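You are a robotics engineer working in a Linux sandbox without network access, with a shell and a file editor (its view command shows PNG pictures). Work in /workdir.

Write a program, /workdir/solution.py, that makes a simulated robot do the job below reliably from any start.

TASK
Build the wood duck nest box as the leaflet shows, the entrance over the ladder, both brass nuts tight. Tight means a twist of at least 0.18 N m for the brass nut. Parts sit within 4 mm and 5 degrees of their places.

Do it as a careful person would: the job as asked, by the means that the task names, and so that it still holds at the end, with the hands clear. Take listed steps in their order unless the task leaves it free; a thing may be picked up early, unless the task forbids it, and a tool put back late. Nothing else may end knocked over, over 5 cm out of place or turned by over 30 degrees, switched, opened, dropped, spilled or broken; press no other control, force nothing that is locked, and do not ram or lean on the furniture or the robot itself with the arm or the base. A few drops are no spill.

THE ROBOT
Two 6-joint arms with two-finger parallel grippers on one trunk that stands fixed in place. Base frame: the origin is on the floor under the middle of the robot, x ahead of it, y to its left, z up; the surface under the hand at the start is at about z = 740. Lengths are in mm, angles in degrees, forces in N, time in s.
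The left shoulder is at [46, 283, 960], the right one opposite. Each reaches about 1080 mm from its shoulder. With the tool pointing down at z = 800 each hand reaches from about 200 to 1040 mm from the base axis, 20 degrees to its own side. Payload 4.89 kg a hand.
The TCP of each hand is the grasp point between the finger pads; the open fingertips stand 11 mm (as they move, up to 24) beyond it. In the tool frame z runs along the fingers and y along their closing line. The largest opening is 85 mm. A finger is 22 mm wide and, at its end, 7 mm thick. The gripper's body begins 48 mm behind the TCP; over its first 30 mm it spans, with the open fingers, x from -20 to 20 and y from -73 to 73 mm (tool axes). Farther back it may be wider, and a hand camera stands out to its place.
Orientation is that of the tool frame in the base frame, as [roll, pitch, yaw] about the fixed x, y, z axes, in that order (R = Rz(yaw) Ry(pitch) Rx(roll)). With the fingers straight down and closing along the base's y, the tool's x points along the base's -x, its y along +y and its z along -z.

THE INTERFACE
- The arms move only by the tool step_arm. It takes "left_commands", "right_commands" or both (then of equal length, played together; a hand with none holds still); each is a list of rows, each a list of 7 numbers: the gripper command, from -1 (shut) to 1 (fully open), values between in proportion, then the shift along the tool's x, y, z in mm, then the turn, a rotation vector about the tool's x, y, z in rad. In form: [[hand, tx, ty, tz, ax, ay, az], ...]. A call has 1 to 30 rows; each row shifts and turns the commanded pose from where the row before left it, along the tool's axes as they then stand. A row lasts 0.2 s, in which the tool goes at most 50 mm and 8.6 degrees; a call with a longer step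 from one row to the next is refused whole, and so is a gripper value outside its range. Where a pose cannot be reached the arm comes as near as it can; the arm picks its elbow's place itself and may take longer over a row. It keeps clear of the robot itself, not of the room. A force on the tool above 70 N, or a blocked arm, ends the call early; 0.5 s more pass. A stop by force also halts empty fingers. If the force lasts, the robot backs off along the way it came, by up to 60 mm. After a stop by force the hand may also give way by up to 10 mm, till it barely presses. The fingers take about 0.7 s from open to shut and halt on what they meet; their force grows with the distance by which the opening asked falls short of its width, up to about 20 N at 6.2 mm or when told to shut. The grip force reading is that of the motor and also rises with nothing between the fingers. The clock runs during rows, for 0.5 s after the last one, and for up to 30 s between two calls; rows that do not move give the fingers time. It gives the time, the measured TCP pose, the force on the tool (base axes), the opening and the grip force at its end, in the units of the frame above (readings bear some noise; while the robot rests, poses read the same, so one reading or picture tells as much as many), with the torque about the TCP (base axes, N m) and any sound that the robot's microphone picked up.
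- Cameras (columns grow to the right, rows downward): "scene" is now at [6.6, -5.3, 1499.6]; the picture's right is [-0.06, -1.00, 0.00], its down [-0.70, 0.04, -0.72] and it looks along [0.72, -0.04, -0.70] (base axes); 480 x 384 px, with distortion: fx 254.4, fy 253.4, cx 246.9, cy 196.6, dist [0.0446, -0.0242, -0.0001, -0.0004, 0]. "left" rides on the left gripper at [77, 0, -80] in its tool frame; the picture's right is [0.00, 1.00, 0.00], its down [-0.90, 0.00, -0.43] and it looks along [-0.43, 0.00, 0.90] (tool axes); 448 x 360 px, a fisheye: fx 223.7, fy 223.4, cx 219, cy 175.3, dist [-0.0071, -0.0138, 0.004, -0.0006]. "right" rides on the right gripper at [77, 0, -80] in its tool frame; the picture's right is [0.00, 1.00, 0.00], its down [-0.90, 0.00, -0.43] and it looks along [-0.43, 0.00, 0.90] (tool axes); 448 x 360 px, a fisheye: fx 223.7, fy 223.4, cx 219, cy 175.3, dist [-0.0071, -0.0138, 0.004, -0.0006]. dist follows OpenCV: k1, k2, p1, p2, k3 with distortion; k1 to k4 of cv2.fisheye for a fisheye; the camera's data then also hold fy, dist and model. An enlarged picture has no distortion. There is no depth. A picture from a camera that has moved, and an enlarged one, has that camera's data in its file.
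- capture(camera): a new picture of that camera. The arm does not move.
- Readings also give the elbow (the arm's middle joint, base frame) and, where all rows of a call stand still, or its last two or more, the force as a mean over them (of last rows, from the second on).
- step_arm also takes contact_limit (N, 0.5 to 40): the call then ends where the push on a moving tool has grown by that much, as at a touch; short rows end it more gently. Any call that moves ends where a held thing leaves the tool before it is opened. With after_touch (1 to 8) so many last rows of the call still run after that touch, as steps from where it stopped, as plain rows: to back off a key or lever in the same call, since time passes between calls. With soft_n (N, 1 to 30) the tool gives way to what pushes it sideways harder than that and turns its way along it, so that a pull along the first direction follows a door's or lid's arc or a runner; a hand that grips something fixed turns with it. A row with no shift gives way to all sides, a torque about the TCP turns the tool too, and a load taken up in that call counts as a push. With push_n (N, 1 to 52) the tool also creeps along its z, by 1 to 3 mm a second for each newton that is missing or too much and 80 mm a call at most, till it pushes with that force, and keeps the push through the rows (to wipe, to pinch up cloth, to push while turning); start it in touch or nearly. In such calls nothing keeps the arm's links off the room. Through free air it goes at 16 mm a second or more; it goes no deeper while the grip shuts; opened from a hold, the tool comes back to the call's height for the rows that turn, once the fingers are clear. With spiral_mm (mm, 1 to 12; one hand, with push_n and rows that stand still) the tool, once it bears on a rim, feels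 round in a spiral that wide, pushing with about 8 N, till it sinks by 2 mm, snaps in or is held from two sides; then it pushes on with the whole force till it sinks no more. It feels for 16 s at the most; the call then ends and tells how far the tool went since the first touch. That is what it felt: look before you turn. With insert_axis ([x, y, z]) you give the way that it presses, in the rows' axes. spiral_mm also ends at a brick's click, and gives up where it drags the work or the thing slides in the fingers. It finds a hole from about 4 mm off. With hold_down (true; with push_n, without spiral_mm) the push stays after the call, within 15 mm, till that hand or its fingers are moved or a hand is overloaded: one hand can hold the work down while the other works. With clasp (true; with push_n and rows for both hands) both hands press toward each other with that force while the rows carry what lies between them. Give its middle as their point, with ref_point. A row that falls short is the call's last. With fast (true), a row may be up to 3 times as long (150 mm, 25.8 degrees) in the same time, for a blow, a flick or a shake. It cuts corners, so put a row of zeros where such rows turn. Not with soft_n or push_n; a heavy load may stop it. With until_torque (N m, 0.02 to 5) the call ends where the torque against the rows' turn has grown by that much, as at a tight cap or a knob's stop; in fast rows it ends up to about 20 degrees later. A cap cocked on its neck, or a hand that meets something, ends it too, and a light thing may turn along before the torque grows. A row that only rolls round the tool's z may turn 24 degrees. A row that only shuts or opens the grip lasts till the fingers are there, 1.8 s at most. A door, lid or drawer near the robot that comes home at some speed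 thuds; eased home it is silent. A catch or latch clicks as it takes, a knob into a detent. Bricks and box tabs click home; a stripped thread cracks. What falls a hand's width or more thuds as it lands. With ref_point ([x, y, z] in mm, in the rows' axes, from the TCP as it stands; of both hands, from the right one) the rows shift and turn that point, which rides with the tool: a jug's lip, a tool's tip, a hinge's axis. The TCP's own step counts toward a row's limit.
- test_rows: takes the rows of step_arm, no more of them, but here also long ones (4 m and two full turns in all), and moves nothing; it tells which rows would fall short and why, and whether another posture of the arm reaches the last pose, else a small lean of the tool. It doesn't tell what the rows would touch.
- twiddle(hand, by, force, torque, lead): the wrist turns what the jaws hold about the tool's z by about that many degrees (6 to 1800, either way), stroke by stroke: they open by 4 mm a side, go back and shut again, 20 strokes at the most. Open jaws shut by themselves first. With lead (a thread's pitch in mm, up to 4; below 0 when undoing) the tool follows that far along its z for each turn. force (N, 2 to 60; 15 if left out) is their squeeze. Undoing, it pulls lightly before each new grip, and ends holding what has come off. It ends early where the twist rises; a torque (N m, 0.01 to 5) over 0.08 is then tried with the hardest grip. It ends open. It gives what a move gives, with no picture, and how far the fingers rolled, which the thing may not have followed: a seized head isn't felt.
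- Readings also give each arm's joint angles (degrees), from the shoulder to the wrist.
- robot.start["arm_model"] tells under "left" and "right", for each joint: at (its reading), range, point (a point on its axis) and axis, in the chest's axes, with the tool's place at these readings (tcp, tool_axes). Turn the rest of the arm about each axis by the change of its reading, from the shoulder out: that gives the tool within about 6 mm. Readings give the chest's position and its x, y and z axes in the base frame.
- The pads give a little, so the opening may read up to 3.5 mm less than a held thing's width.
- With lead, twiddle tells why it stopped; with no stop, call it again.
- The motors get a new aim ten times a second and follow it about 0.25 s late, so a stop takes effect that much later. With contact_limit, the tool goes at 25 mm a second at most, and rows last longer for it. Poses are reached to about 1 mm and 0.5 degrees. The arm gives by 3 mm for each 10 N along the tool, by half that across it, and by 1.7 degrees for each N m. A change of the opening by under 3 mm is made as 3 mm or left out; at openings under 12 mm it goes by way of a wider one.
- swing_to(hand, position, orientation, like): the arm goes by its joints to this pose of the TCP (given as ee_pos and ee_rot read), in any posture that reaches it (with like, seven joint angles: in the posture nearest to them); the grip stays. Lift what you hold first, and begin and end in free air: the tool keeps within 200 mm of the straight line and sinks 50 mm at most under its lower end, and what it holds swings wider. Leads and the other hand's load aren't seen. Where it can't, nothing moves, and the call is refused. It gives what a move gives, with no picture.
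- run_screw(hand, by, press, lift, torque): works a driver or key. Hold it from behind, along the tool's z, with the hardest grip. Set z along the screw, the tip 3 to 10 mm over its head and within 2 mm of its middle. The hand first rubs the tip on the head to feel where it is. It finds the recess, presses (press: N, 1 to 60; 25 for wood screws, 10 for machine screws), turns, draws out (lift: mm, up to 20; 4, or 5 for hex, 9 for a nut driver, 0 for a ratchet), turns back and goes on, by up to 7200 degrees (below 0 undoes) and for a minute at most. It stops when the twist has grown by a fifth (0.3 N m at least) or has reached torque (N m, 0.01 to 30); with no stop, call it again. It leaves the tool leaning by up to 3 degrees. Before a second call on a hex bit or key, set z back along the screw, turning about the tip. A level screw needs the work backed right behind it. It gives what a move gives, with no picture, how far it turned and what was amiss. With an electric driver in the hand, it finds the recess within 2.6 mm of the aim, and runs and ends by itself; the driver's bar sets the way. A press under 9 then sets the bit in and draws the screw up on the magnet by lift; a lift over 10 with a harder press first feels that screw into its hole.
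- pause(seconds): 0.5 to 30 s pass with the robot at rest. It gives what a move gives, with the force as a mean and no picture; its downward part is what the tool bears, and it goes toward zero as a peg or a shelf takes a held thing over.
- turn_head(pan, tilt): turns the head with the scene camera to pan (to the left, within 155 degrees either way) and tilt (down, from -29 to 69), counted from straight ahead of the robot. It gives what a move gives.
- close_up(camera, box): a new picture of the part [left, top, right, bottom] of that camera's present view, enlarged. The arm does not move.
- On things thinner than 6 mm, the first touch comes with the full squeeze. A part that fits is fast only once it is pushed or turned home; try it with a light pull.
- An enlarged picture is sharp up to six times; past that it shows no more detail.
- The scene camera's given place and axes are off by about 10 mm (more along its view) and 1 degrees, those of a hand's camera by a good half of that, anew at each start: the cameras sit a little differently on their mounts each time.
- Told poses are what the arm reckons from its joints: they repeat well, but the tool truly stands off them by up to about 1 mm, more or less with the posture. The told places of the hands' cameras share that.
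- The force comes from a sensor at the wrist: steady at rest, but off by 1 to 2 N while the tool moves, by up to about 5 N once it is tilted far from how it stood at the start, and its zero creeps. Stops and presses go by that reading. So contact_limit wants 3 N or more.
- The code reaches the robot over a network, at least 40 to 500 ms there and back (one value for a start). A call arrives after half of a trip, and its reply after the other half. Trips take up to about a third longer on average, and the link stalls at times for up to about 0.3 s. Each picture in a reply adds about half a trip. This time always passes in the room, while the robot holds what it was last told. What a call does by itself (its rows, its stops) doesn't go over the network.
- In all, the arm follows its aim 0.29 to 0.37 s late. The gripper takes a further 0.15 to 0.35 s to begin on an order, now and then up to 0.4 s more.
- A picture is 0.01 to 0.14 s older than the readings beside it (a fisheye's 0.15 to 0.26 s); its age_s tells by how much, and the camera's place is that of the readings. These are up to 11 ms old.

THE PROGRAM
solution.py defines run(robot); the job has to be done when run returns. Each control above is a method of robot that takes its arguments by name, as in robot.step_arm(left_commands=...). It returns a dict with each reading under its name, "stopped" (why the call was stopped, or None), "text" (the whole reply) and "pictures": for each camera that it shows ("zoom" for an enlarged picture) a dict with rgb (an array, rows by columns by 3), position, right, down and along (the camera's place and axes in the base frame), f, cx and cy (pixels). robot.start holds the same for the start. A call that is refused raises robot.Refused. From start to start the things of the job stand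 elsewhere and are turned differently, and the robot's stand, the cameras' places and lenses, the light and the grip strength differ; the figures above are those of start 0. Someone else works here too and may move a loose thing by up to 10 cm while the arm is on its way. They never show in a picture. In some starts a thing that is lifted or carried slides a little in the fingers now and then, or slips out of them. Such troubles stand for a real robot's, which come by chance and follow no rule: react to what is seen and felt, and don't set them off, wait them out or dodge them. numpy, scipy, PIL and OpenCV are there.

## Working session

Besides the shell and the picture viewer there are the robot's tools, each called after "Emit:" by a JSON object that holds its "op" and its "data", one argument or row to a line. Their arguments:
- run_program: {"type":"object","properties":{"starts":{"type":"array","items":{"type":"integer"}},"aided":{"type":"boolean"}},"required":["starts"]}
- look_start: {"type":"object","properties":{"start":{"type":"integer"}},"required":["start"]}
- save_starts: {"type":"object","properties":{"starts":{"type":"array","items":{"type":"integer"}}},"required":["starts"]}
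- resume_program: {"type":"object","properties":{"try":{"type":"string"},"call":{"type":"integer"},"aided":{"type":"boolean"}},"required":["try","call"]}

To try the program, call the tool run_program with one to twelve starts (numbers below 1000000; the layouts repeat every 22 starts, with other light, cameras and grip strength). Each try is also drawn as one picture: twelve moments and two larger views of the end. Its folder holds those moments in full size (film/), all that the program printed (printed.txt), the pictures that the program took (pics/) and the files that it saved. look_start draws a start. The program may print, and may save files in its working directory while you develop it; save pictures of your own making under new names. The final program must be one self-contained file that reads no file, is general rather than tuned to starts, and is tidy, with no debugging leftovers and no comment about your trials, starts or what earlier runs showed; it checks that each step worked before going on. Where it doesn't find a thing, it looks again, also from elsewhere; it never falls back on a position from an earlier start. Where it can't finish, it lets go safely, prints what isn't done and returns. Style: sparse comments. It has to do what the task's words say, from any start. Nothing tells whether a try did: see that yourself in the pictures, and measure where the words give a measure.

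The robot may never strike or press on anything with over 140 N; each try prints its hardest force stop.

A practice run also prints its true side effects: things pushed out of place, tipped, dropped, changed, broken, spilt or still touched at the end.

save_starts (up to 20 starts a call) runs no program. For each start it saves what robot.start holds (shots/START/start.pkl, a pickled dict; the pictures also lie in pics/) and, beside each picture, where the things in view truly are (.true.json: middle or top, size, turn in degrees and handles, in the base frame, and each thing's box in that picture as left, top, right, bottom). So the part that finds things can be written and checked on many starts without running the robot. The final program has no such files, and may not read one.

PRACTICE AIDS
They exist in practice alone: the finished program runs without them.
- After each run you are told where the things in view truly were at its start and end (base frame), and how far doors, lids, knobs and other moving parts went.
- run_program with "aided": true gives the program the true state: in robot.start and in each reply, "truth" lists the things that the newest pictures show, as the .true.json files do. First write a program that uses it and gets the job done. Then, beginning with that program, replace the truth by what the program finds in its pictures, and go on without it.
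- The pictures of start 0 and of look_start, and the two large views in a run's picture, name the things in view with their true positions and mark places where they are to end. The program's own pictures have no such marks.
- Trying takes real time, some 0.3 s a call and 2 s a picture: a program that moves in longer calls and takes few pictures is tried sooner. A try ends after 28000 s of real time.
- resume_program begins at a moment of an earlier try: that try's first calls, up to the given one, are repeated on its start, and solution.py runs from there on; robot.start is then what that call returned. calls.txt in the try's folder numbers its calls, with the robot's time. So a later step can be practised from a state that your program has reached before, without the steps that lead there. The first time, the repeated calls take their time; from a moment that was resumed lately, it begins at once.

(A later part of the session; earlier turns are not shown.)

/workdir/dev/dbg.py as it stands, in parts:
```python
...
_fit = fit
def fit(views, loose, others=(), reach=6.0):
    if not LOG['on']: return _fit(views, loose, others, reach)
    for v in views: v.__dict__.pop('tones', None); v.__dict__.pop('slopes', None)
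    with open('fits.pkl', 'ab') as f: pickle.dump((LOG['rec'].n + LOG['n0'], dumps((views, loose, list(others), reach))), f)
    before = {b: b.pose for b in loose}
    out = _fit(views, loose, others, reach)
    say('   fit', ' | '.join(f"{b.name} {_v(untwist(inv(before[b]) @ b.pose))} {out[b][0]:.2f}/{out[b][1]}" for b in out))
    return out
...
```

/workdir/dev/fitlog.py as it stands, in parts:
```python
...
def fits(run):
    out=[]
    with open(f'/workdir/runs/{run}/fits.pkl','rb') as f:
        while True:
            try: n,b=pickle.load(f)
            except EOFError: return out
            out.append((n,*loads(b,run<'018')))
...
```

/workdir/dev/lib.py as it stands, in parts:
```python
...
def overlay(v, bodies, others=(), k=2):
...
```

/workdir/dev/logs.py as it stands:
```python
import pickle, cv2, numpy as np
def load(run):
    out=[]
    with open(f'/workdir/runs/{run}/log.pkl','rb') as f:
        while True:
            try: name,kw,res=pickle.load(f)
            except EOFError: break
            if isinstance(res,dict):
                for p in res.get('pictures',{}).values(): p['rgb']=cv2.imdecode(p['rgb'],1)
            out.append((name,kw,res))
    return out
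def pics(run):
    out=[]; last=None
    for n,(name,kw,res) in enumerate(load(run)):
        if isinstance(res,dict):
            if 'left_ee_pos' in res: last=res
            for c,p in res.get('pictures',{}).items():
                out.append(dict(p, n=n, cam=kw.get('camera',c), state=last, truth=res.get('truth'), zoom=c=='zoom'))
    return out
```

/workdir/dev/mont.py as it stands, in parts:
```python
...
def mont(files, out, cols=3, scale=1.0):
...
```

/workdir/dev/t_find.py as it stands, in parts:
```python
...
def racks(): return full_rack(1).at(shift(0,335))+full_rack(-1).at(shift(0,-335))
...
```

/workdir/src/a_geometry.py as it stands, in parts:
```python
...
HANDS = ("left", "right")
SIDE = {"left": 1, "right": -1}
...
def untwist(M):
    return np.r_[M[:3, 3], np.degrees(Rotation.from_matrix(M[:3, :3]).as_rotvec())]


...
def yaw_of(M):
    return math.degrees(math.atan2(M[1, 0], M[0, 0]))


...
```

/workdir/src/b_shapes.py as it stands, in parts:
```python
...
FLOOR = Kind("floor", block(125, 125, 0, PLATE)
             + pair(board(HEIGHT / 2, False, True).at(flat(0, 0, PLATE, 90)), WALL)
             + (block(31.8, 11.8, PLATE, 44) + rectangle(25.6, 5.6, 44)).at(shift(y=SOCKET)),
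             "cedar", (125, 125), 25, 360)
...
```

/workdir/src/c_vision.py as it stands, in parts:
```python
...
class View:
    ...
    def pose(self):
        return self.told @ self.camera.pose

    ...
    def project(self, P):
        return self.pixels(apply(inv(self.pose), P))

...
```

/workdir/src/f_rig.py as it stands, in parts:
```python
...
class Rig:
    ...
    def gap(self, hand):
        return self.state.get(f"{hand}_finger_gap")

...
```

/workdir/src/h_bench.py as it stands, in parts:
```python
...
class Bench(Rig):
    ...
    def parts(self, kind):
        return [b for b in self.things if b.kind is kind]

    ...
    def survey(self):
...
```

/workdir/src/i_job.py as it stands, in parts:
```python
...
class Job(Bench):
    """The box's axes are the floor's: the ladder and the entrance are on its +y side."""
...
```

```bash
cd /workdir; c() { sed -e 's/| clock.*//' -e 's/; the commanded pose is now the measured one//' | cut -c1-200; }; head -48 runs/018_start47/printed.txt | c; cat dev/fitlog.py dev/lib.py
```

```text
   0 == 0 finding the parts  t=0 real=44066
  28   SEEK floor True spot [751 53 760] middle [833.7 72.8 789.9] 88 x [0.03 1.00 0.00] z [0.00 -0.00 1.00]
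  34   SEEK roof half True spot [751 53 778] middle [1039.0 -267.7 753.0] 102 x [-0.20 0.98 0.00] z [0.00 -0.00 1.00]
  40   SEEK roof half True spot [751 53 778] middle [984.4 416.4 753.0] 95 x [-0.08 1.00 0.00] z [0.00 -0.00 1.00]
  46   SEEK batten False spot [751 53 778] middle [751.3 52.5 746.0] 0 x [1.00 0.00 0.00] z [0.00 0.00 1.00]
  53   SEEK batten False spot [751 53 778] middle [751.3 52.5 746.0] 0 x [1.00 0.00 0.00] z [0.00 0.00 1.00]
  60   SEEK batten False spot [721 223 760] middle [751.3 52.5 746.0] 0 x [1.00 0.00 0.00] z [0.00 0.00 1.00]
  67   SEEK batten False spot [721 -117 760] middle [751.3 52.5 746.0] 0 x [1.00 0.00 0.00] z [0.00 0.00 1.00]
  74   SEEK batten False spot [1001 223 760] middle [751.3 52.5 746.0] 0 x [1.00 0.00 0.00] z [0.00 0.00 1.00]
  83   SEEK batten True spot [1001 -117 760] middle [761.5 -4.7 859.4] -29 x [0.56 -0.31 0.77] z [-0.78 0.11 0.61]
  89   SEEK nut False spot [751 53 778] middle [751.3 52.5 747.5] 0 x [1.00 0.00 0.00] z [0.00 0.00 1.00]
  96   SEEK nut True spot [751 53 778] middle [617.9 211.1 747.5] 147 x [-0.84 0.54 0.00] z [0.00 -0.00 1.00]
 102   SEEK nut True spot [751 53 778] middle [607.0 -86.5 743.6] 128 x [-0.61 0.79 -0.09] z [0.14 0.22 0.97]
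 102 rack [751 384] -2 | rack [752 -279] -0 | floor [844 72] 88 | roof half [1039 -268] 102 | roof half [984 416] 95 | batten [766 -5] -29 | ladder [653 64] -96 | nut [618 211] 147 | nut [606 -88] 128
 102 == 1 the ladder  t=294 real=44534
no grip is within reach: trying again
 108   SEEK nut True spot [606 -88 760] middle [610.8 -88.6 747.5] 0 x [1.00 0.01 0.00] z [-0.00 0.00 1.00]
 111    fit nut [-1.5 0.7 -0.0 0.0 -0.0 -0.0] 0.12/138
the nut is not where it was: trying again
 117   SEEK nut False spot [611 -89 760] middle [610.8 -88.6 747.5] 0 x [1.00 0.01 0.00] z [-0.00 0.00 1.00]
 124   SEEK nut False spot [611 -89 760] middle [610.8 -88.6 747.5] 0 x [1.00 0.01 0.00] z [-0.00 0.00 1.00]
 131   SEEK nut False spot [723 -124 760] middle [610.8 -88.6 747.5] 0 x [1.00 0.01 0.00] z [-0.00 0.00 1.00]
 137   SEEK nut True spot [723 216 760] middle [601.5 -88.1 747.5] 0 x [1.00 0.00 0.00] z [-0.00 0.00 1.00]
 140    fit nut [3.4 -3.2 -0.0 0.0 0.0 -0.0] 0.94/139
 143   took nut NUT_GRIPS right at [604.9 -91.3 740.0] 0 [0.00 -0.00 1.00] grip [0.8 3.0 27.4] [-0.04 -0.17 -0.98] off [-0.3 -0.0 -0.0 0.2 -0.1 0.1] gap 26.9
 149    fit nut [-0.6 0.9 -0.0 -0.0 0.0 0.0] 0.16/140
the nut is not where it was: trying again
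 155   SEEK nut False spot [663 -547 760] middle [663.3 -547.5 747.5] -90 x [-0.00 -1.00 0.00] z [0.00 0.00 1.00]
 162   SEEK nut False spot [663 -547 760] middle [663.3 -547.5 747.5] -90 x [-0.00 -1.00 0.00] z [0.00 0.00 1.00]
 168   SEEK nut False spot [723 -464 760] middle [663.3 -547.5 747.5] -90 x [-0.00 -1.00 0.00] z [0.00 0.00 1.00]
 174   SEEK nut False spot [1003 -464 760] middle [663.3 -547.5 747.5] -90 x [-0.00 -1.00 0.00] z [0.00 0.00 1.00]
 180   SEEK nut False spot [723 -124 760] middle [663.3 -547.5 747.5] -90 x [-0.00 -1.00 0.00] z [0.00 0.00 1.00]
 187   SEEK nut True spot [1003 -124 760] middle [1179.4 0.0 899.0] 64 x [0.44 0.89 -0.12] z [0.27 -0.00 0.96]
no grip is within reach: trying again
 194   SEEK nut True spot [1177 0 760] middle [1147.7 -251.7 854.1] 115 x [-0.40 0.88 0.23] z [0.39 -0.07 0.92]
 197    fit nut [0.9 1.1 -0.0 -0.0 -0.0 0.0] 0.24/141
the nut is not where it was: trying again
 203   SEEK nut True spot [618 211 760] middle [613.1 207.9 747.5] 85 x [0.09 1.00 0.00] z [-0.00 -0.00 1.00]
 205    fit nut [1.5 1.1 0.0 0.0 -0.0 0.0] 0.97/142
 208   took nut NUT_GRIPS left at [612.2 209.5 740.0] 85 [0.00 -0.00 1.00] grip [-7.3 -2.0 28.3] [0.41 0.11 -0.91] off [-0.3 -0.0 0.0 -0.0 0.3 0.1] gap 27.5
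 212    step_arm left {'contact_limit': 4} [637.5 611.2 768.5] F [0.0 -0.1 1.2] gap 27.5 -> CONTACT | 
 215    fit nut [-0.4 -1.1 0.0 0.0 -0.0 0.0] 0.96/142
 215   set down at [639.3 604.5 740.0] -90 [0.00 0.00 1.00]
no grip is within reach: trying again
 221   SEEK ladder True spot [653 64 760] middle [650.0 46.6 749.0] -97 x [-0.13 -0.99 -0.00] z [-0.00 -0.00 1.00]
no grip is within reach: trying again
 227   SEEK ladder True spot [652 62 760] middle [650.1 46.3 749.0] -97 x [-0.13 -0.99 -0.00] z [-0.00 -0.00 1.00]
no grip is within reach: trying again
from lib import *
import io, zlib, __main__
OLD={'WALL_BOARD':BOARD.shape,'ENTRANCE':ENTRANCE.shape,'TOP_BOARD':TOP_BOARD.shape}
class U(pickle.Unpickler):
    old=False
    def persistent_load(s,n): return None if n=='ROBOT' else OLD[n] if s.old and n in OLD else globals().get(n)
    def find_class(s,m,n): return globals()[n] if n in ('Shape','Body','Camera','View','Arm','Job','Plan','Boxes','Kind','Grips') else super().find_class(m,n)
def loads(b,old=False):
    u=U(io.BytesIO(zlib.decompress(b))); u.old=old; return u.load()
def fits(run):
    out=[]
    with open(f'/workdir/runs/{run}/fits.pkl','rb') as f:
        while True:
            try: n,b=pickle.load(f)
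            except EOFError: return out
            out.append((n,*loads(b,run<'018')))
def truths(run):
    T={}
    with open(f'/workdir/runs/{run}/log.pkl','rb') as f:
        n=0
        while True:
            try: name,kw,res=pickle.load(f)
            except EOFError: return T
            T[n]=res.get('truth') or []; n+=1
def mend(bodies):
    for b in bodies:
        for k in (BOARD,ENTRANCE,TOP_BOARD):
            if b.name==k.name: b.kind=k
import sys, glob, pickle, time, json
sys.path.insert(0,'/workdir/dev')
from logs import *; from mont import mont
for _f in sorted(glob.glob('/workdir/src/[a-y]_*.py')): exec(compile(open(_f).read(),_f,'exec'))
np.set_printoptions(precision=2,suppress=True,linewidth=170)
def mkviews(run, mounts=None):
    cams={c:Camera(c) for c in ('left','right','scene')}
    for c in cams:
        if mounts: cams[c].pose=mounts[c]
    V=[]
    for p in pics(run):
        v=View(p,cams[p['cam']],p['state'].get(p['cam']+'_finger_gap',85)); v.n=p['n']; v.truth=p['truth']; v.state=p['state']; V.append(v)
    return V
RUNS=['006_start0','006_start2','006_start4']+[f'007_start{s}' for s in (1,5,7,9,10,12,13,14,15,16,17,18)]
def overlay(v, bodies, others=(), k=2):
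    im=cv2.resize(v.rgb[...,::-1].copy(),None,fx=k,fy=k,interpolation=cv2.INTER_CUBIC)
    for b in bodies:
        P,D=edge_points(v,b,list(bodies)+list(others))
        if not len(P): continue
        _,_,uv,nrm,sl=edge_geometry(v,b.pose,P,D)
        off,st=edge_search(v,uv,nrm,np.full(len(P),3.))
        for p,o,s in zip(uv,off,st):
            cv2.circle(im,tuple(np.round(((p+.5)*k-.5)*8).astype(int)),9,(0,255,0) if abs(o)<1.2 and s>.06 else (255,0,255),-1,cv2.LINE_AA,3)
    return im
def rectify(v, M, W, H, s):
    a,b=np.meshgrid(np.arange(-W*s,W*s)/s,np.arange(-H*s,H*s)/s)
    uv=v.project(apply(M,np.stack([a,-b,a*0],-1))).astype('f4')
    o=cv2.remap(v.rgb[...,::-1].copy(),uv[...,0],uv[...,1],cv2.INTER_CUBIC)
    for k in range(-W//10*10,W+1,10): cv2.line(o,(int((k+W)*s),0),(int((k+W)*s),8 if k%50 else 20),(255,255,255))
    for k in range(-H//10*10,H+1,10): cv2.line(o,(0,int((k+H)*s)),(8 if k%50 else 20,int((k+H)*s)),(255,255,255))
    return o
DEBUG=True
```

```bash
cd /workdir/dev; cat > x.py <<'E'
from fitlog import *
ims=[]
for run in ('018_start44','018_start45','018_start54','018_start46'):
    F=[f for f in fits(run) if list(f[2])[0].name=='nut' and list(f[2].values())[0][2]==4]
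    for n,views,loose,others,reach in F[:3]:
        r=fit(views,loose,others,reach); b=list(loose)[0]
        im=overlay(views[0],[b],others,k=1)
        uv=views[0].project(b.pose[:3,3]).astype(int)
        im=views[0].rgb[...,::-1]; x0,y0=max(uv[0]-110,0),max(uv[1]-130,0)
        im=overlay(views[0],[b],others,k=2)[2*y0:2*y0+400,2*x0:2*x0+440]
        ims.append(cv2.resize(im,(330,300))); print(run,n,r[b])
cv2.imwrite('v/a.png',mont(ims,4))
E
python x.py; cat mont.py; grep -n "rolled\|twiddle" ../runs/018_start44/calls.txt | head -3 | cut -c1-300; python - <<'E'
import pickle
f=open('/workdir/runs/018_start44/log.pkl','rb')
while True:
    try: name,kw,res=pickle.load(f)
    except EOFError: break
    if name=='twiddle': print([k for k in res], res['text'][-420:]); print({k:v for k,v in res.items() if 'roll' in k or 'turn' in k}); break
E
```

```text
018_start44 327 (0.6956521739130435, 46)
018_start44 365 (0.2608695652173913, 46)
018_start44 372 (0.21428571428571427, 28)
018_start45 312 (0.5319148936170213, 47)
018_start45 334 (0.3333333333333333, 30)
018_start45 342 (0.4444444444444444, 45)
018_start54 333 (0.6666666666666666, 48)
018_start54 355 (0.4, 50)
018_start54 363 (0.25, 48)
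018_start46 326 (0.6458333333333334, 48)
018_start46 347 (0.90625, 32)
import sys, cv2, numpy as np
def mont(files, out, cols=3, scale=1.0):
    ims=[cv2.imread(f) if isinstance(f,str) else f for f in files]
    ims=[cv2.resize(i,None,fx=scale,fy=scale,interpolation=cv2.INTER_CUBIC) if scale!=1 else i for i in ims]
    h=max(i.shape[0] for i in ims); w=max(i.shape[1] for i in ims)
    rows=(len(ims)+cols-1)//cols
    M=np.zeros((rows*h,cols*w,3),np.uint8)
    for k,i in enumerate(ims):
        M[k//cols*h:k//cols*h+i.shape[0],k%cols*w:k%cols*w+i.shape[1]]=i
    cv2.imwrite(out,M)
if __name__=='__main__':
    mont(sys.argv[4:],sys.argv[1],int(sys.argv[2]),float(sys.argv[3]))
322:322 784.8 s twiddle
323:323 848.8 s twiddle
324:324 885.7 s twiddle
['stopped', 'text', 'clock', 'left_ee_pos', 'left_ee_rot', 'left_wrist_force', 'left_mean force', 'left_wrist_torque', 'left_finger_gap', 'left_grasp_force', 'left_joint angles', 'left_elbow', 'right_ee_pos', 'right_ee_rot', 'right_wrist_force', 'right_mean force', 'right_wrist_torque', 'right_finger_gap', 'right_grasp_force', 'right_joint angles', 'right_elbow', 'chest position', 'chest axes', 'head pan, tilt', 'fingers rolled', 'strokes', 'truth', 'pictures'] ght_wrist_force: [-0.5, -0.1, -0.1]
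right_mean force: [-0.62, -0.1, -0.19]
right_wrist_torque: [0.02, -0.08, 0.02]
right_finger_gap: 40.7
right_grasp_force: 0.1
right_joint angles: [16.3, 30.1, 0.0, 43.4, 73.8, 90.3, 155.8]
right_elbow: [263.0, -353.0, 1328.0]
chest position: [0.0, -0.1, 959.9]
chest axes: [[1.0, 0.0, 0.0], [0.0, 1.0, 0.0], [0.0, 0.0, 1.0]]
head pan, tilt: [0.4, 43.9]
fingers rolled: 950.0
strokes: 6
{'fingers rolled': 950.0}Traceback (most recent call last):
  File "/workdir/dev/x.py", line 12, in <module>
    cv2.imwrite('v/a.png',mont(ims,4))
                          ~~~~^^^^^^^
  File "/workdir/dev/mont.py", line 10, in mont
    cv2.imwrite(out,M)
    ~~~~~~~~~~~^^^^^^^
cv2.error: OpenCV(4.12.0) :-1: error: (-5:Bad argument) in function 'imwrite'
> Overload resolution failed:
>  - Expected 'filename' to be a str or path-like object
>  - Expected 'filename' to be a str or path-like object
```

View /workdir/dev/v/a.png

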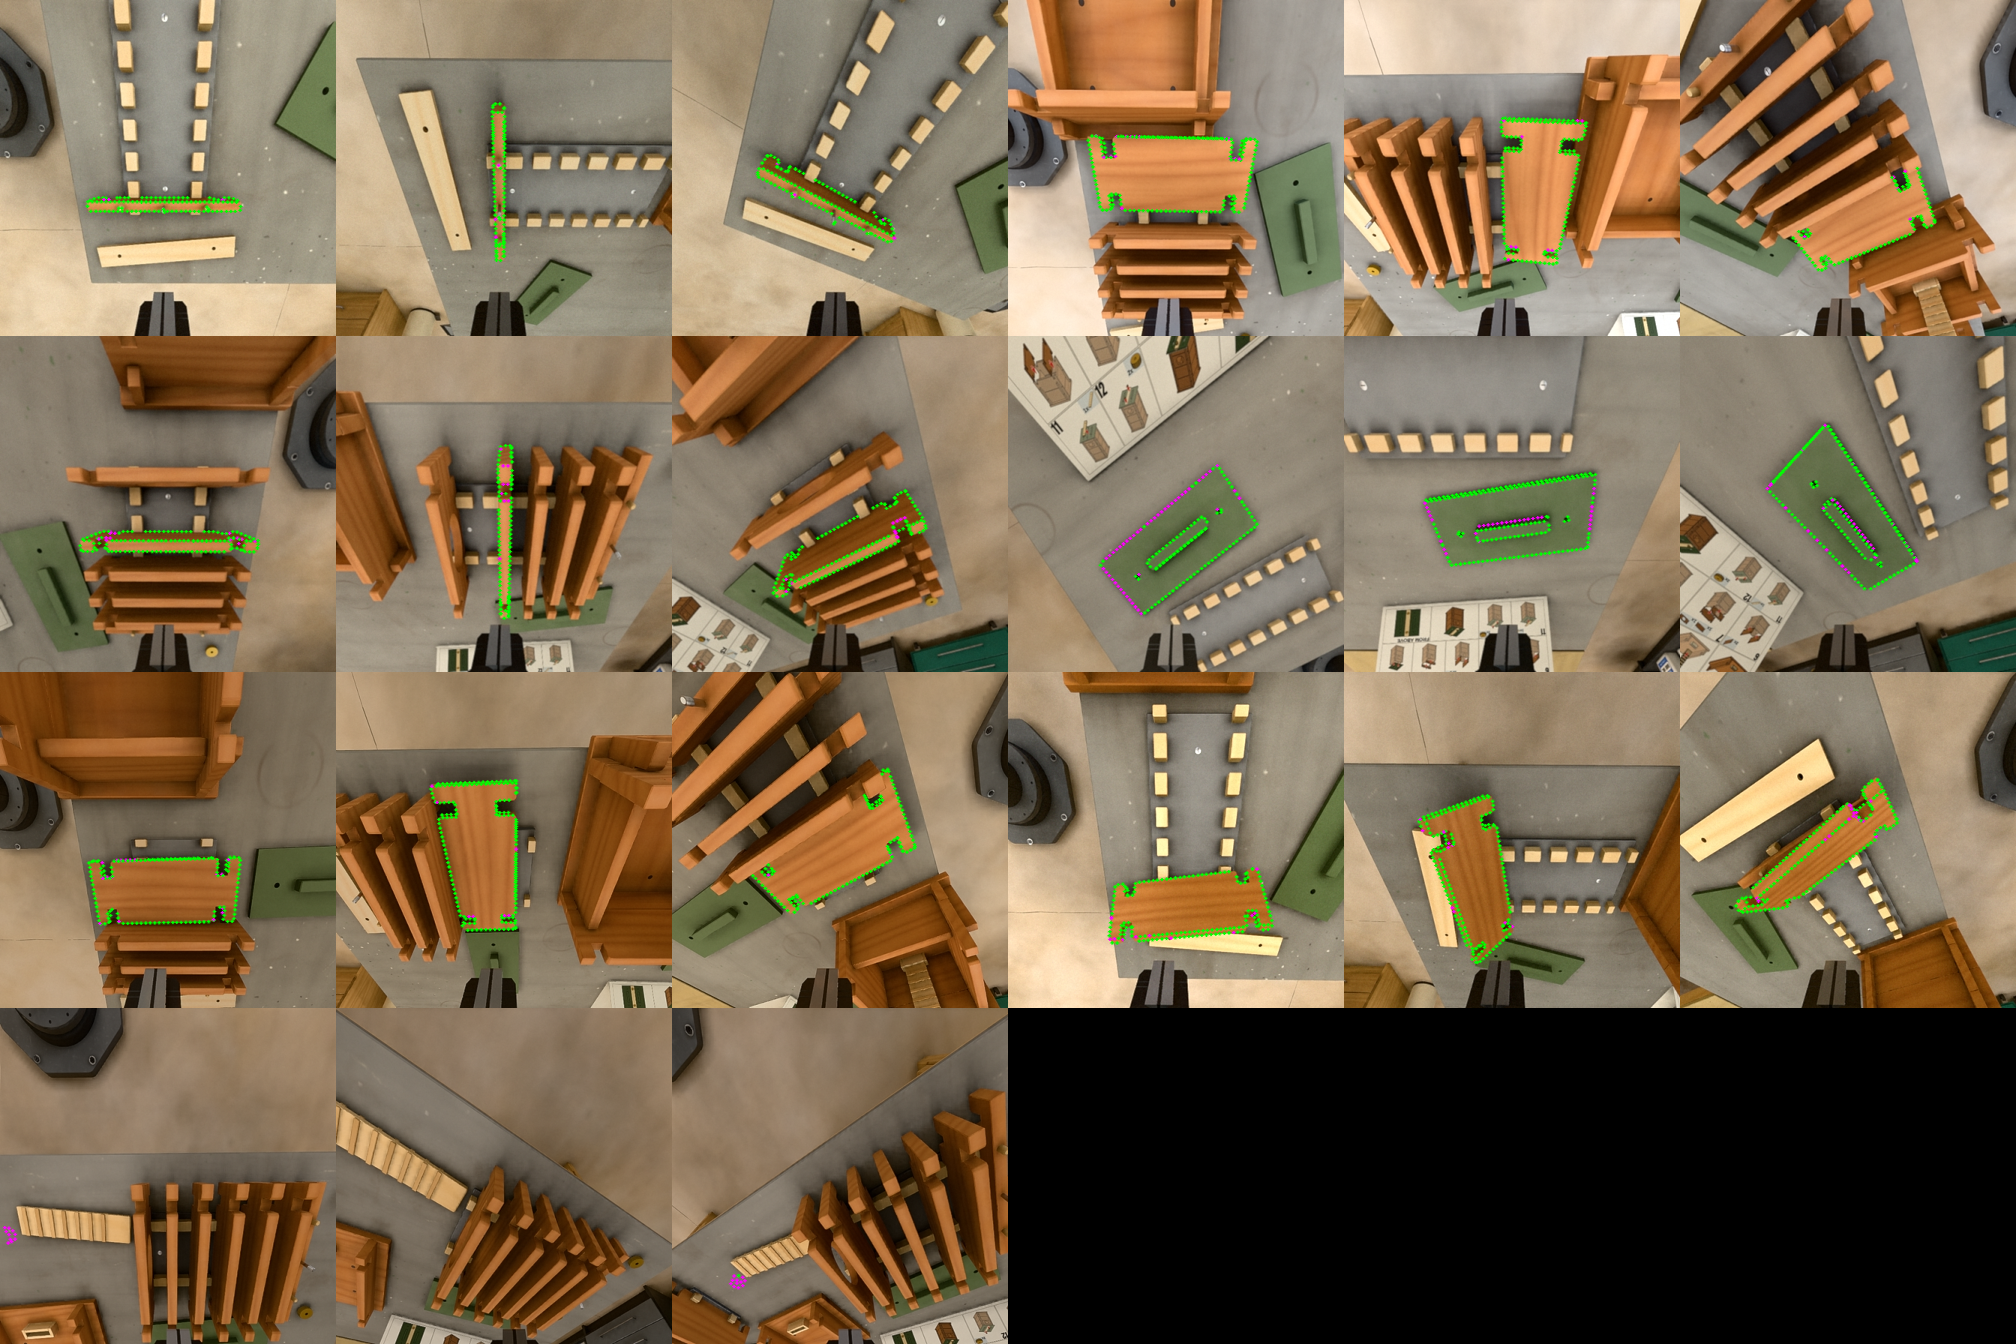

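```bash
cd /workdir/dev; sed -i "s#cv2.imwrite('v/a.png',mont(ims,4))#mont(ims,'v/a.png',4)#" x.py; python x.py >/dev/null; grep -a "fingers rolled" -r ../runs/018_start44/printed.txt | head -1; python - <<'E'
import pickle,glob
for r in sorted(glob.glob('/workdir/runs/018_*')):
    f=open(r+'/log.pkl','rb'); o=[]
    while True:
        try: name,kw,res=pickle.load(f)
        except EOFError: break
        if name=='twiddle': o.append(int(res.get('fingers rolled',0)))
    print(r[-7:],o)
E
```

```text
start44 [950, 900, 305, 260, 0, 0, 0, 0, 0]
start45 [960, 900, 306, 920, 900, 361, -450, 443, -450, 416, -450]
start46 [920, 900, 314, 930, 900, 328]
start47 []
start48 [1000, 900, 286, 950, 900, 332]
start49 [1140, 900, 267, 970, 900, 327]
start50 []
start51 [1020, 900, 276, 1140, 900, 126]
start52 [1150, 900, 153, 980, 900, 323]
start53 [1000, 900, 277, 1050, 900, 225]
start54 [960, 900, 306, 1140, 900, 129, -450, 430, -450, 430, -450]
start55 []
```

View /workdir/dev/v/a.png

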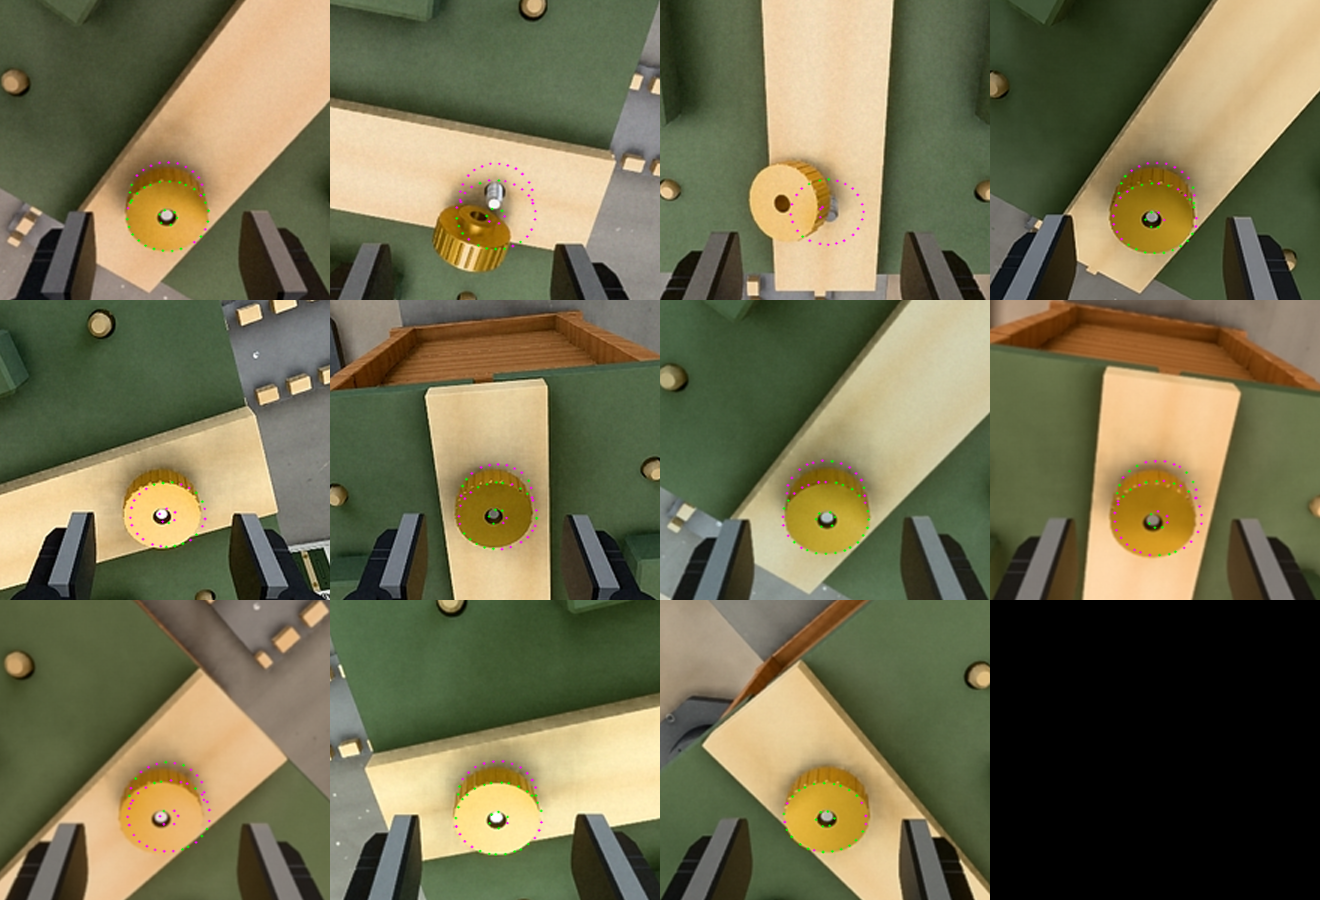

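```bash
cd /workdir/dev; cat > x.py <<'E'
from fitlog import *
ims=[]
run='018_start44'
F=[f for f in fits(run) if list(f[2])[0].name=='nut' and f[0]>=341]
for n,views,loose,others,reach in F:
    b=list(loose)[0]; v=views[0]
    uv=v.project(b.pose[:3,3]+(0,0,7)).astype(int); x0,y0=max(uv[0]-80,0),max(uv[1]-70,0)
    im=v.rgb[y0:y0+160,x0:x0+160,::-1]
    if n in (343,352,354,359,365,372,378) and (not ims or last!=n): ims.append(cv2.resize(im,None,fx=2.5,fy=2.5,interpolation=cv2.INTER_CUBIC)); print(n, v.rgb.shape, v.focal, np.linalg.norm(v.pose[:3,3]-b.pose[:3,3]))
    last=n
mont(ims,'v/a.png',4)
E
python x.py
```

```text
343 (448, 448, 3) [1642.4 1642.4] 175.44811545166894
352 (448, 448, 3) [1631.8 1631.8] 177.50045973421297
354 (448, 448, 3) [1649.5 1649.5] 171.37843093945003
359 (448, 448, 3) [271. 271.] 103.48572756738389
365 (448, 448, 3) [271. 271.] 158.09405136619895
372 (448, 448, 3) [271. 271.] 169.00563908196278
378 (448, 448, 3) [271. 271.] 155.98982330678194
```

View /workdir/dev/v/a.png

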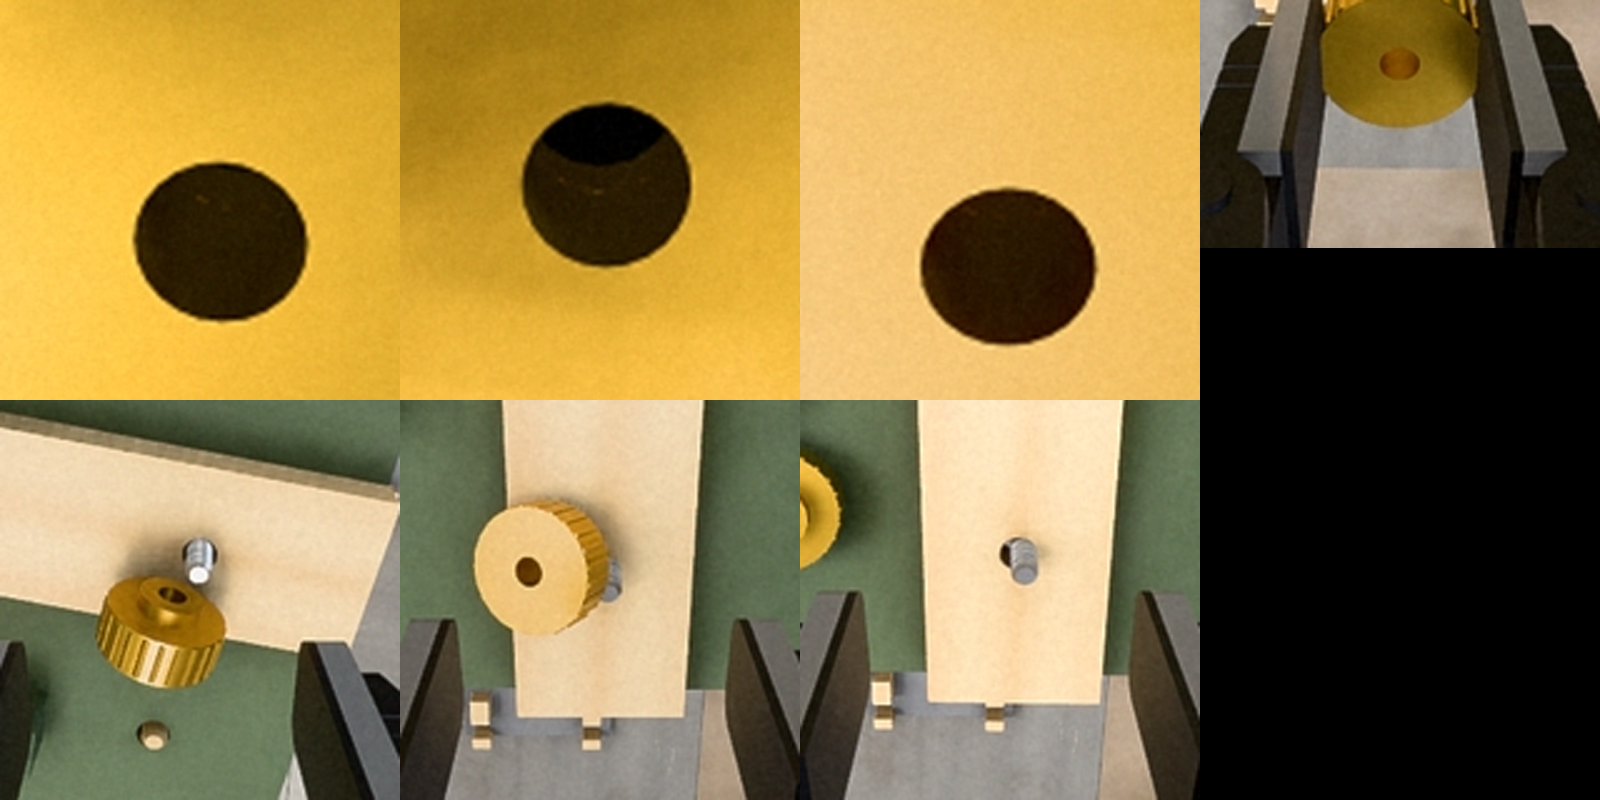

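```bash
cd /workdir/dev; cat logs.py; cat > t_survey.py <<'E'
"""replays the survey of recorded runs"""
from fitlog import *
class Replay:
    class Refused(Exception): pass
    def __init__(s,run):
        s.f=open(f'/workdir/runs/{run}/log.pkl','rb'); s.start=s.next()[2]
    def next(s):
        name,kw,res=pickle.load(s.f)
        for p in (res.get('pictures') or {}).values(): p['rgb']=cv2.imdecode(p['rgb'],1)
        return name,kw,res
def survey_views(run):
    R=Replay(run); out=[]
    while len(out)<11:
        name,kw,res=R.next()
        if name in('capture','close_up'): out.append((kw['camera'],list(res['pictures'].values())[0],res))
    return R.start,out
if __name__=='__main__':
    start,P=survey_views(sys.argv[1])
    mont([p['rgb'][...,::-1].copy() for c,p,r in P],'v/a.png',4,0.9)
E
python t_survey.py 018_start47
```

```text
import pickle, cv2, numpy as np
def load(run):
    out=[]
    with open(f'/workdir/runs/{run}/log.pkl','rb') as f:
        while True:
            try: name,kw,res=pickle.load(f)
            except EOFError: break
            if isinstance(res,dict):
                for p in res.get('pictures',{}).values(): p['rgb']=cv2.imdecode(p['rgb'],1)
            out.append((name,kw,res))
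    return out
def pics(run):
    out=[]; last=None
    for n,(name,kw,res) in enumerate(load(run)):
        if isinstance(res,dict):
            if 'left_ee_pos' in res: last=res
            for c,p in res.get('pictures',{}).items():
                out.append(dict(p, n=n, cam=kw.get('camera',c), state=last, truth=res.get('truth'), zoom=c=='zoom'))
    return out
```

View /workdir/dev/v/a.png

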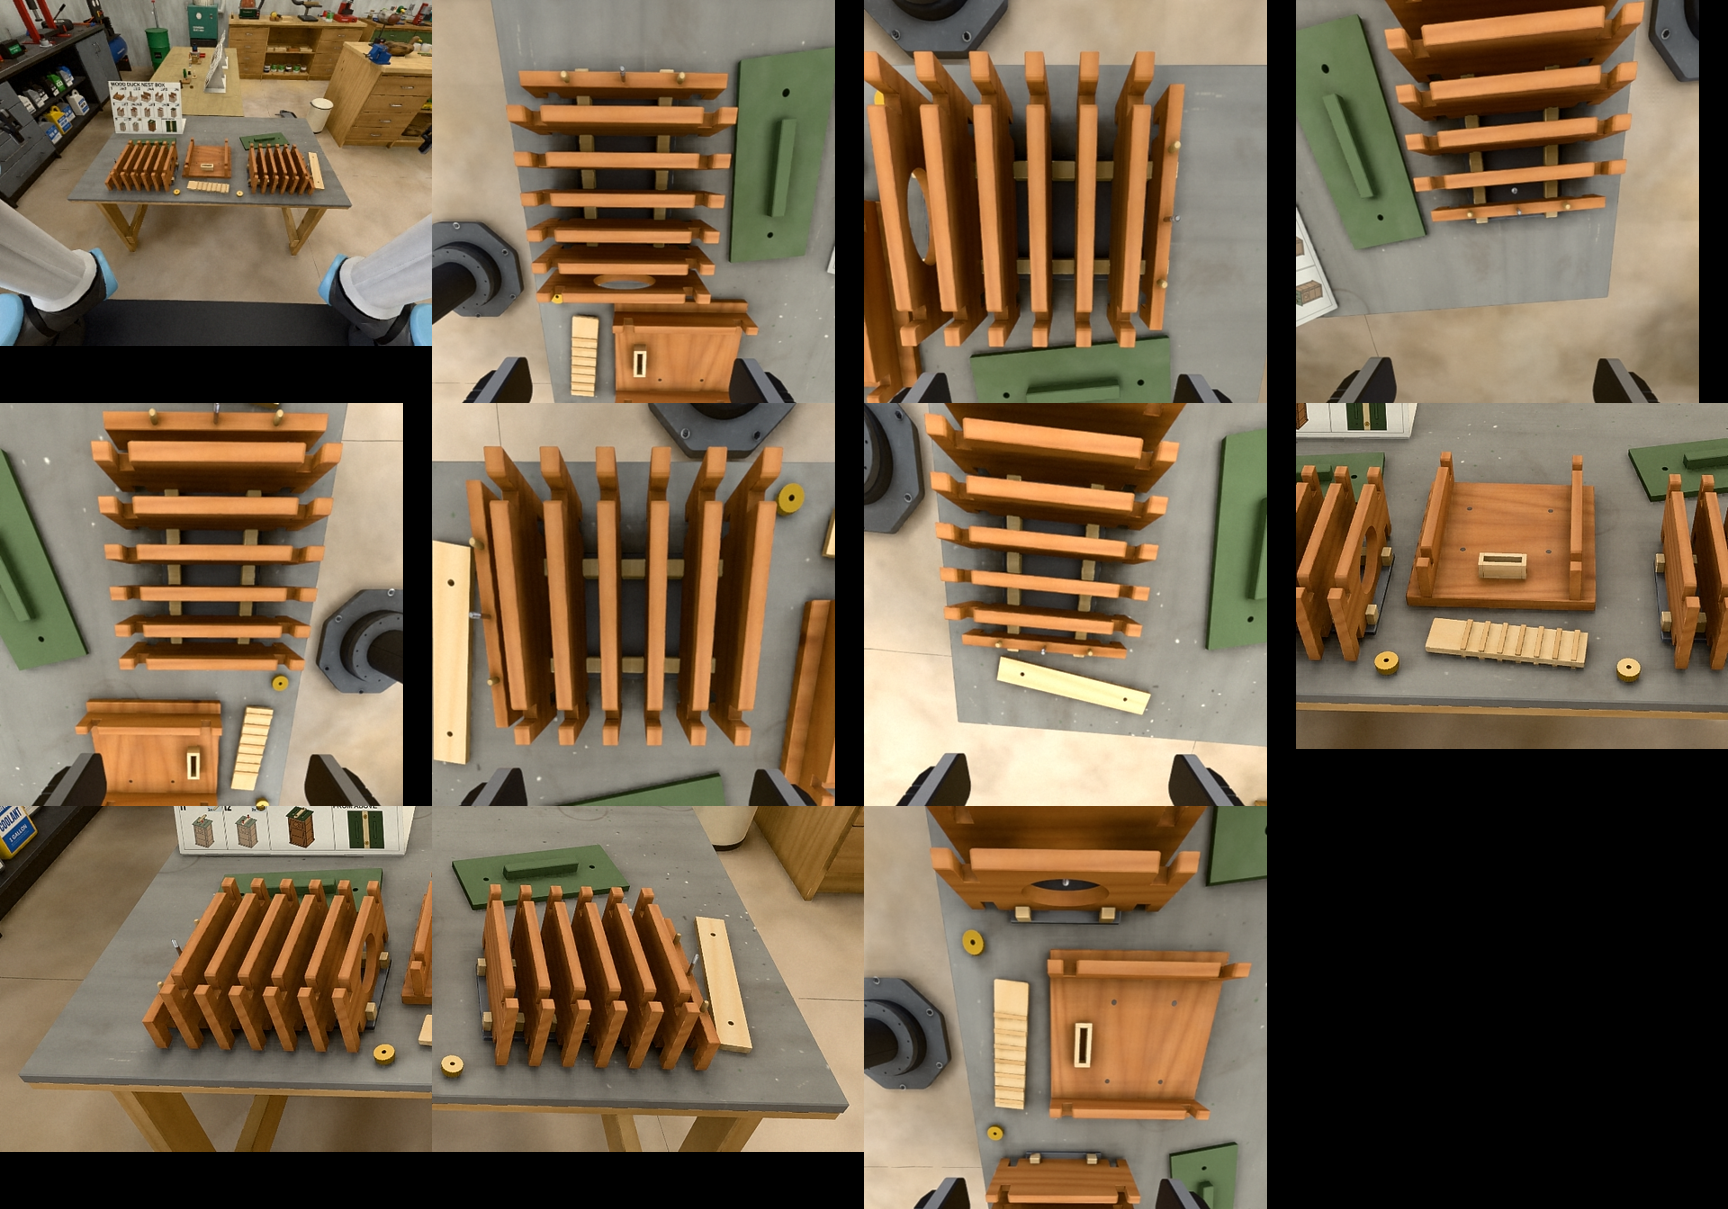

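```bash
cd /workdir/dev; cat > t_survey.py <<'E'
"""replays the survey of recorded runs: t_survey.py RUNGLOB... [-v]"""
from fitlog import *
import os
from multiprocessing import Pool
def survey_views(run):
    f=open(f'/workdir/runs/{run}/log.pkl','rb'); out=[]; start=None; state=None
    while len(out)<11:
        name,kw,res=pickle.load(f)
        for p in (res.get('pictures') or {}).values(): p['rgb']=cv2.imdecode(p['rgb'],1)
        start=start or res
        if 'left_ee_pos' in res: state=res
        if name in('capture','close_up'): out.append((kw['camera'],list(res['pictures'].values())[0],state))
    return start,out
class R: Refused=KeyError
V='-v' in sys.argv
_cal=calibrate; _fit=fit
def calibrate(views,body,spread,**k):
    s=body.pose; r=_cal(views,body,spread,**k)
    if V: print(' cal',views[0].camera.name,s[:3,3],'->',body.pose[:3,3],round(yaw_of(body.pose),1),untwist(views[0].camera.pose))
    return r
def fit(views,loose,*a,**k):
    r=_fit(views,loose,*a,**k)
    if V:
        for b in r:
            if 'rack' in b.name: print('   fit',len(views),b.pose[:3,3],untwist(b.pose)[3:],np.round(r[b],2))
    return r
def one(run):
    start,P=survey_views(run); r=R(); r.start=start
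    job=Job(r); job.go=lambda *a,**k:None; job.park=lambda h:None
    def look(name,box=None):
        c,p,job.state=P.pop(0); assert c==name
        return View(p,job.cameras[name],job.gap(name))
    job.look=look
    def search(body,around): print(run,'NOT FOUND',body.name); return body
    job.search=search
    t=time.time()
    try: job.survey()
    except Failed as e: return f'{run} FAILED {e}'
    T={t['name']:t for t in start['truth']}; ly=T['entrance board']['centre'][1]-203
    err=[job.racks[h].pose[:2,3]-(740,ly+335*SIDE[h]) for h in HANDS]
    fl=job.parts(FLOOR)[0].pose[:2,3]-T['nest box floor']['centre'][:2]
    return f"{run} racks {err[0].round(1)} {yaw_of(job.racks['left'].pose):.1f} {err[1].round(1)} {yaw_of(job.racks['right'].pose):.1f} floor {fl.round(1)} {time.time()-t:.0f}s"
if __name__=='__main__':
    runs=[os.path.basename(r) for g in sys.argv[1:] if g[0]!='-' for r in sorted(glob.glob('/workdir/runs/'+g))]
    with Pool(2) as p:
        for s in p.imap(one,runs): print(s,flush=True)
E
python t_survey.py 018_start47 -v; python t_survey.py '018*' '017*'
```

```text
018_start47 racks [11.  -0.8] -1.6 [11.7  5.8] -0.2 floor [-91.7 -22.5] 8s
018_start47 NOT FOUND floor
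018_start47 NOT FOUND roof half
018_start47 NOT FOUND roof half
018_start47 NOT FOUND batten
018_start47 NOT FOUND ladder
018_start47 NOT FOUND nut
018_start47 NOT FOUND nut
018_start44 racks [ 1.  -0.9] 0.1 [-0.   0.1] -0.2 floor [1.2 0. ] 8s
018_start45 racks [ 0.4 -0.7] -0.2 [-0.7  0.4] -0.0 floor [-1.  -0.3] 8s
018_start46 racks [0.6 0.2] -0.0 [-0.4 -0.8] 0.0 floor [-0.2  0.6] 8s
018_start47 racks [11.  -0.8] -1.6 [11.7  5.8] -0.2 floor [-91.7 -22.5] 8s
018_start48 racks [ 0.9 -1.4] 0.0 [-0.2 -0.4] -0.2 floor [ 0.6 -1.1] 9s
018_start49 racks [ 0.7 -0.1] -0.0 [-0.1 -1.7] -0.0 floor [ 0.3 -0.8] 8s
018_start50 racks [0.9 0.1] 0.0 [0.2 0.5] -0.1 floor [0.1 1. ] 9s
018_start51 racks [-0.  -1.4] -0.3 [0.7 0.6] -0.2 floor [1.2 0.5] 8s
018_start52 racks [-0.4 -1.4] -0.1 [-0.3 -0.9] -0.0 floor [-0.6 -0.5] 8s
018_start53 racks [-0.2  0.4] 0.0 [-0.1 -1.2] -0.2 floor [-0.4 -0.1] 8s
018_start54 racks [1.  0.3] -0.2 [0.1 1.1] 0.1 floor [1.1 1.2] 8s
018_start55 racks [ 0.  -0.3] -0.3 [-0.5 -1.4] -0.0 floor [-0.4 -1.4] 8s
017_start23 racks [ 0.8 -0.5] 0.2 [-1.   0.1] 0.2 floor [-1.4 -0. ] 8s
017_start24 racks [-0.6 -0.3] 0.0 [0.6 0.6] -0.0 floor [-0.6  0.7] 8s
017_start26 racks [ 0.1 -0.3] -0.1 [1. 0.] 0.1 floor [ 0.3 -0.1] 8s
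017_start27 racks [-1.6  1. ] 0.0 [-0.4 -0.7] -0.1 floor [-1.7  0.6] 8s
017_start29 racks [-0.1  0.5] -0.1 [-1.1 -0.2] 0.1 floor [-0.1  0.7] 8s
017_start31 racks [ 0.9 -1.4] -0.2 [-0.4 -0.4] -0.0 floor [-0.3 -1. ] 8s
017_start32 racks [-0.5 -0.5] 0.2 [ 0.2 -0.3] -0.1 floor [0.9 0. ] 7s
017_start34 racks [-0.4  0.1] 0.1 [ 0.2 -1.4] -0.1 floor [ 0.5 -0.5] 8s
017_start35 racks [-0.2 -0. ] -0.1 [0.3 0.2] -0.0 floor [-0.3 -0. ] 8s
017_start36 racks [ 0.2 -0.4] 0.2 [ 0.3 -0.4] -0.1 floor [-250.7   15.6] 8s
017_start37 racks [0.4 0.6] -0.1 [1.1 0.3] 0.2 floor [0.7 0.5] 8s
017_start38 racks [0.4 0.1] 0.1 [ 0.8 -0.6] -0.0 floor [1.5 0.4] 8s
018_start44 NOT FOUND nut
018_start48 NOT FOUND nut
017_start26 NOT FOUND nut
017_start36 NOT FOUND floor
017_start36 NOT FOUND ladder
017_start36 NOT FOUND nut
018_start47 NOT FOUND floor
018_start47 NOT FOUND roof half
018_start47 NOT FOUND roof half
018_start47 NOT FOUND batten
018_start47 NOT FOUND ladder
018_start47 NOT FOUND nut
018_start47 NOT FOUND nut
```

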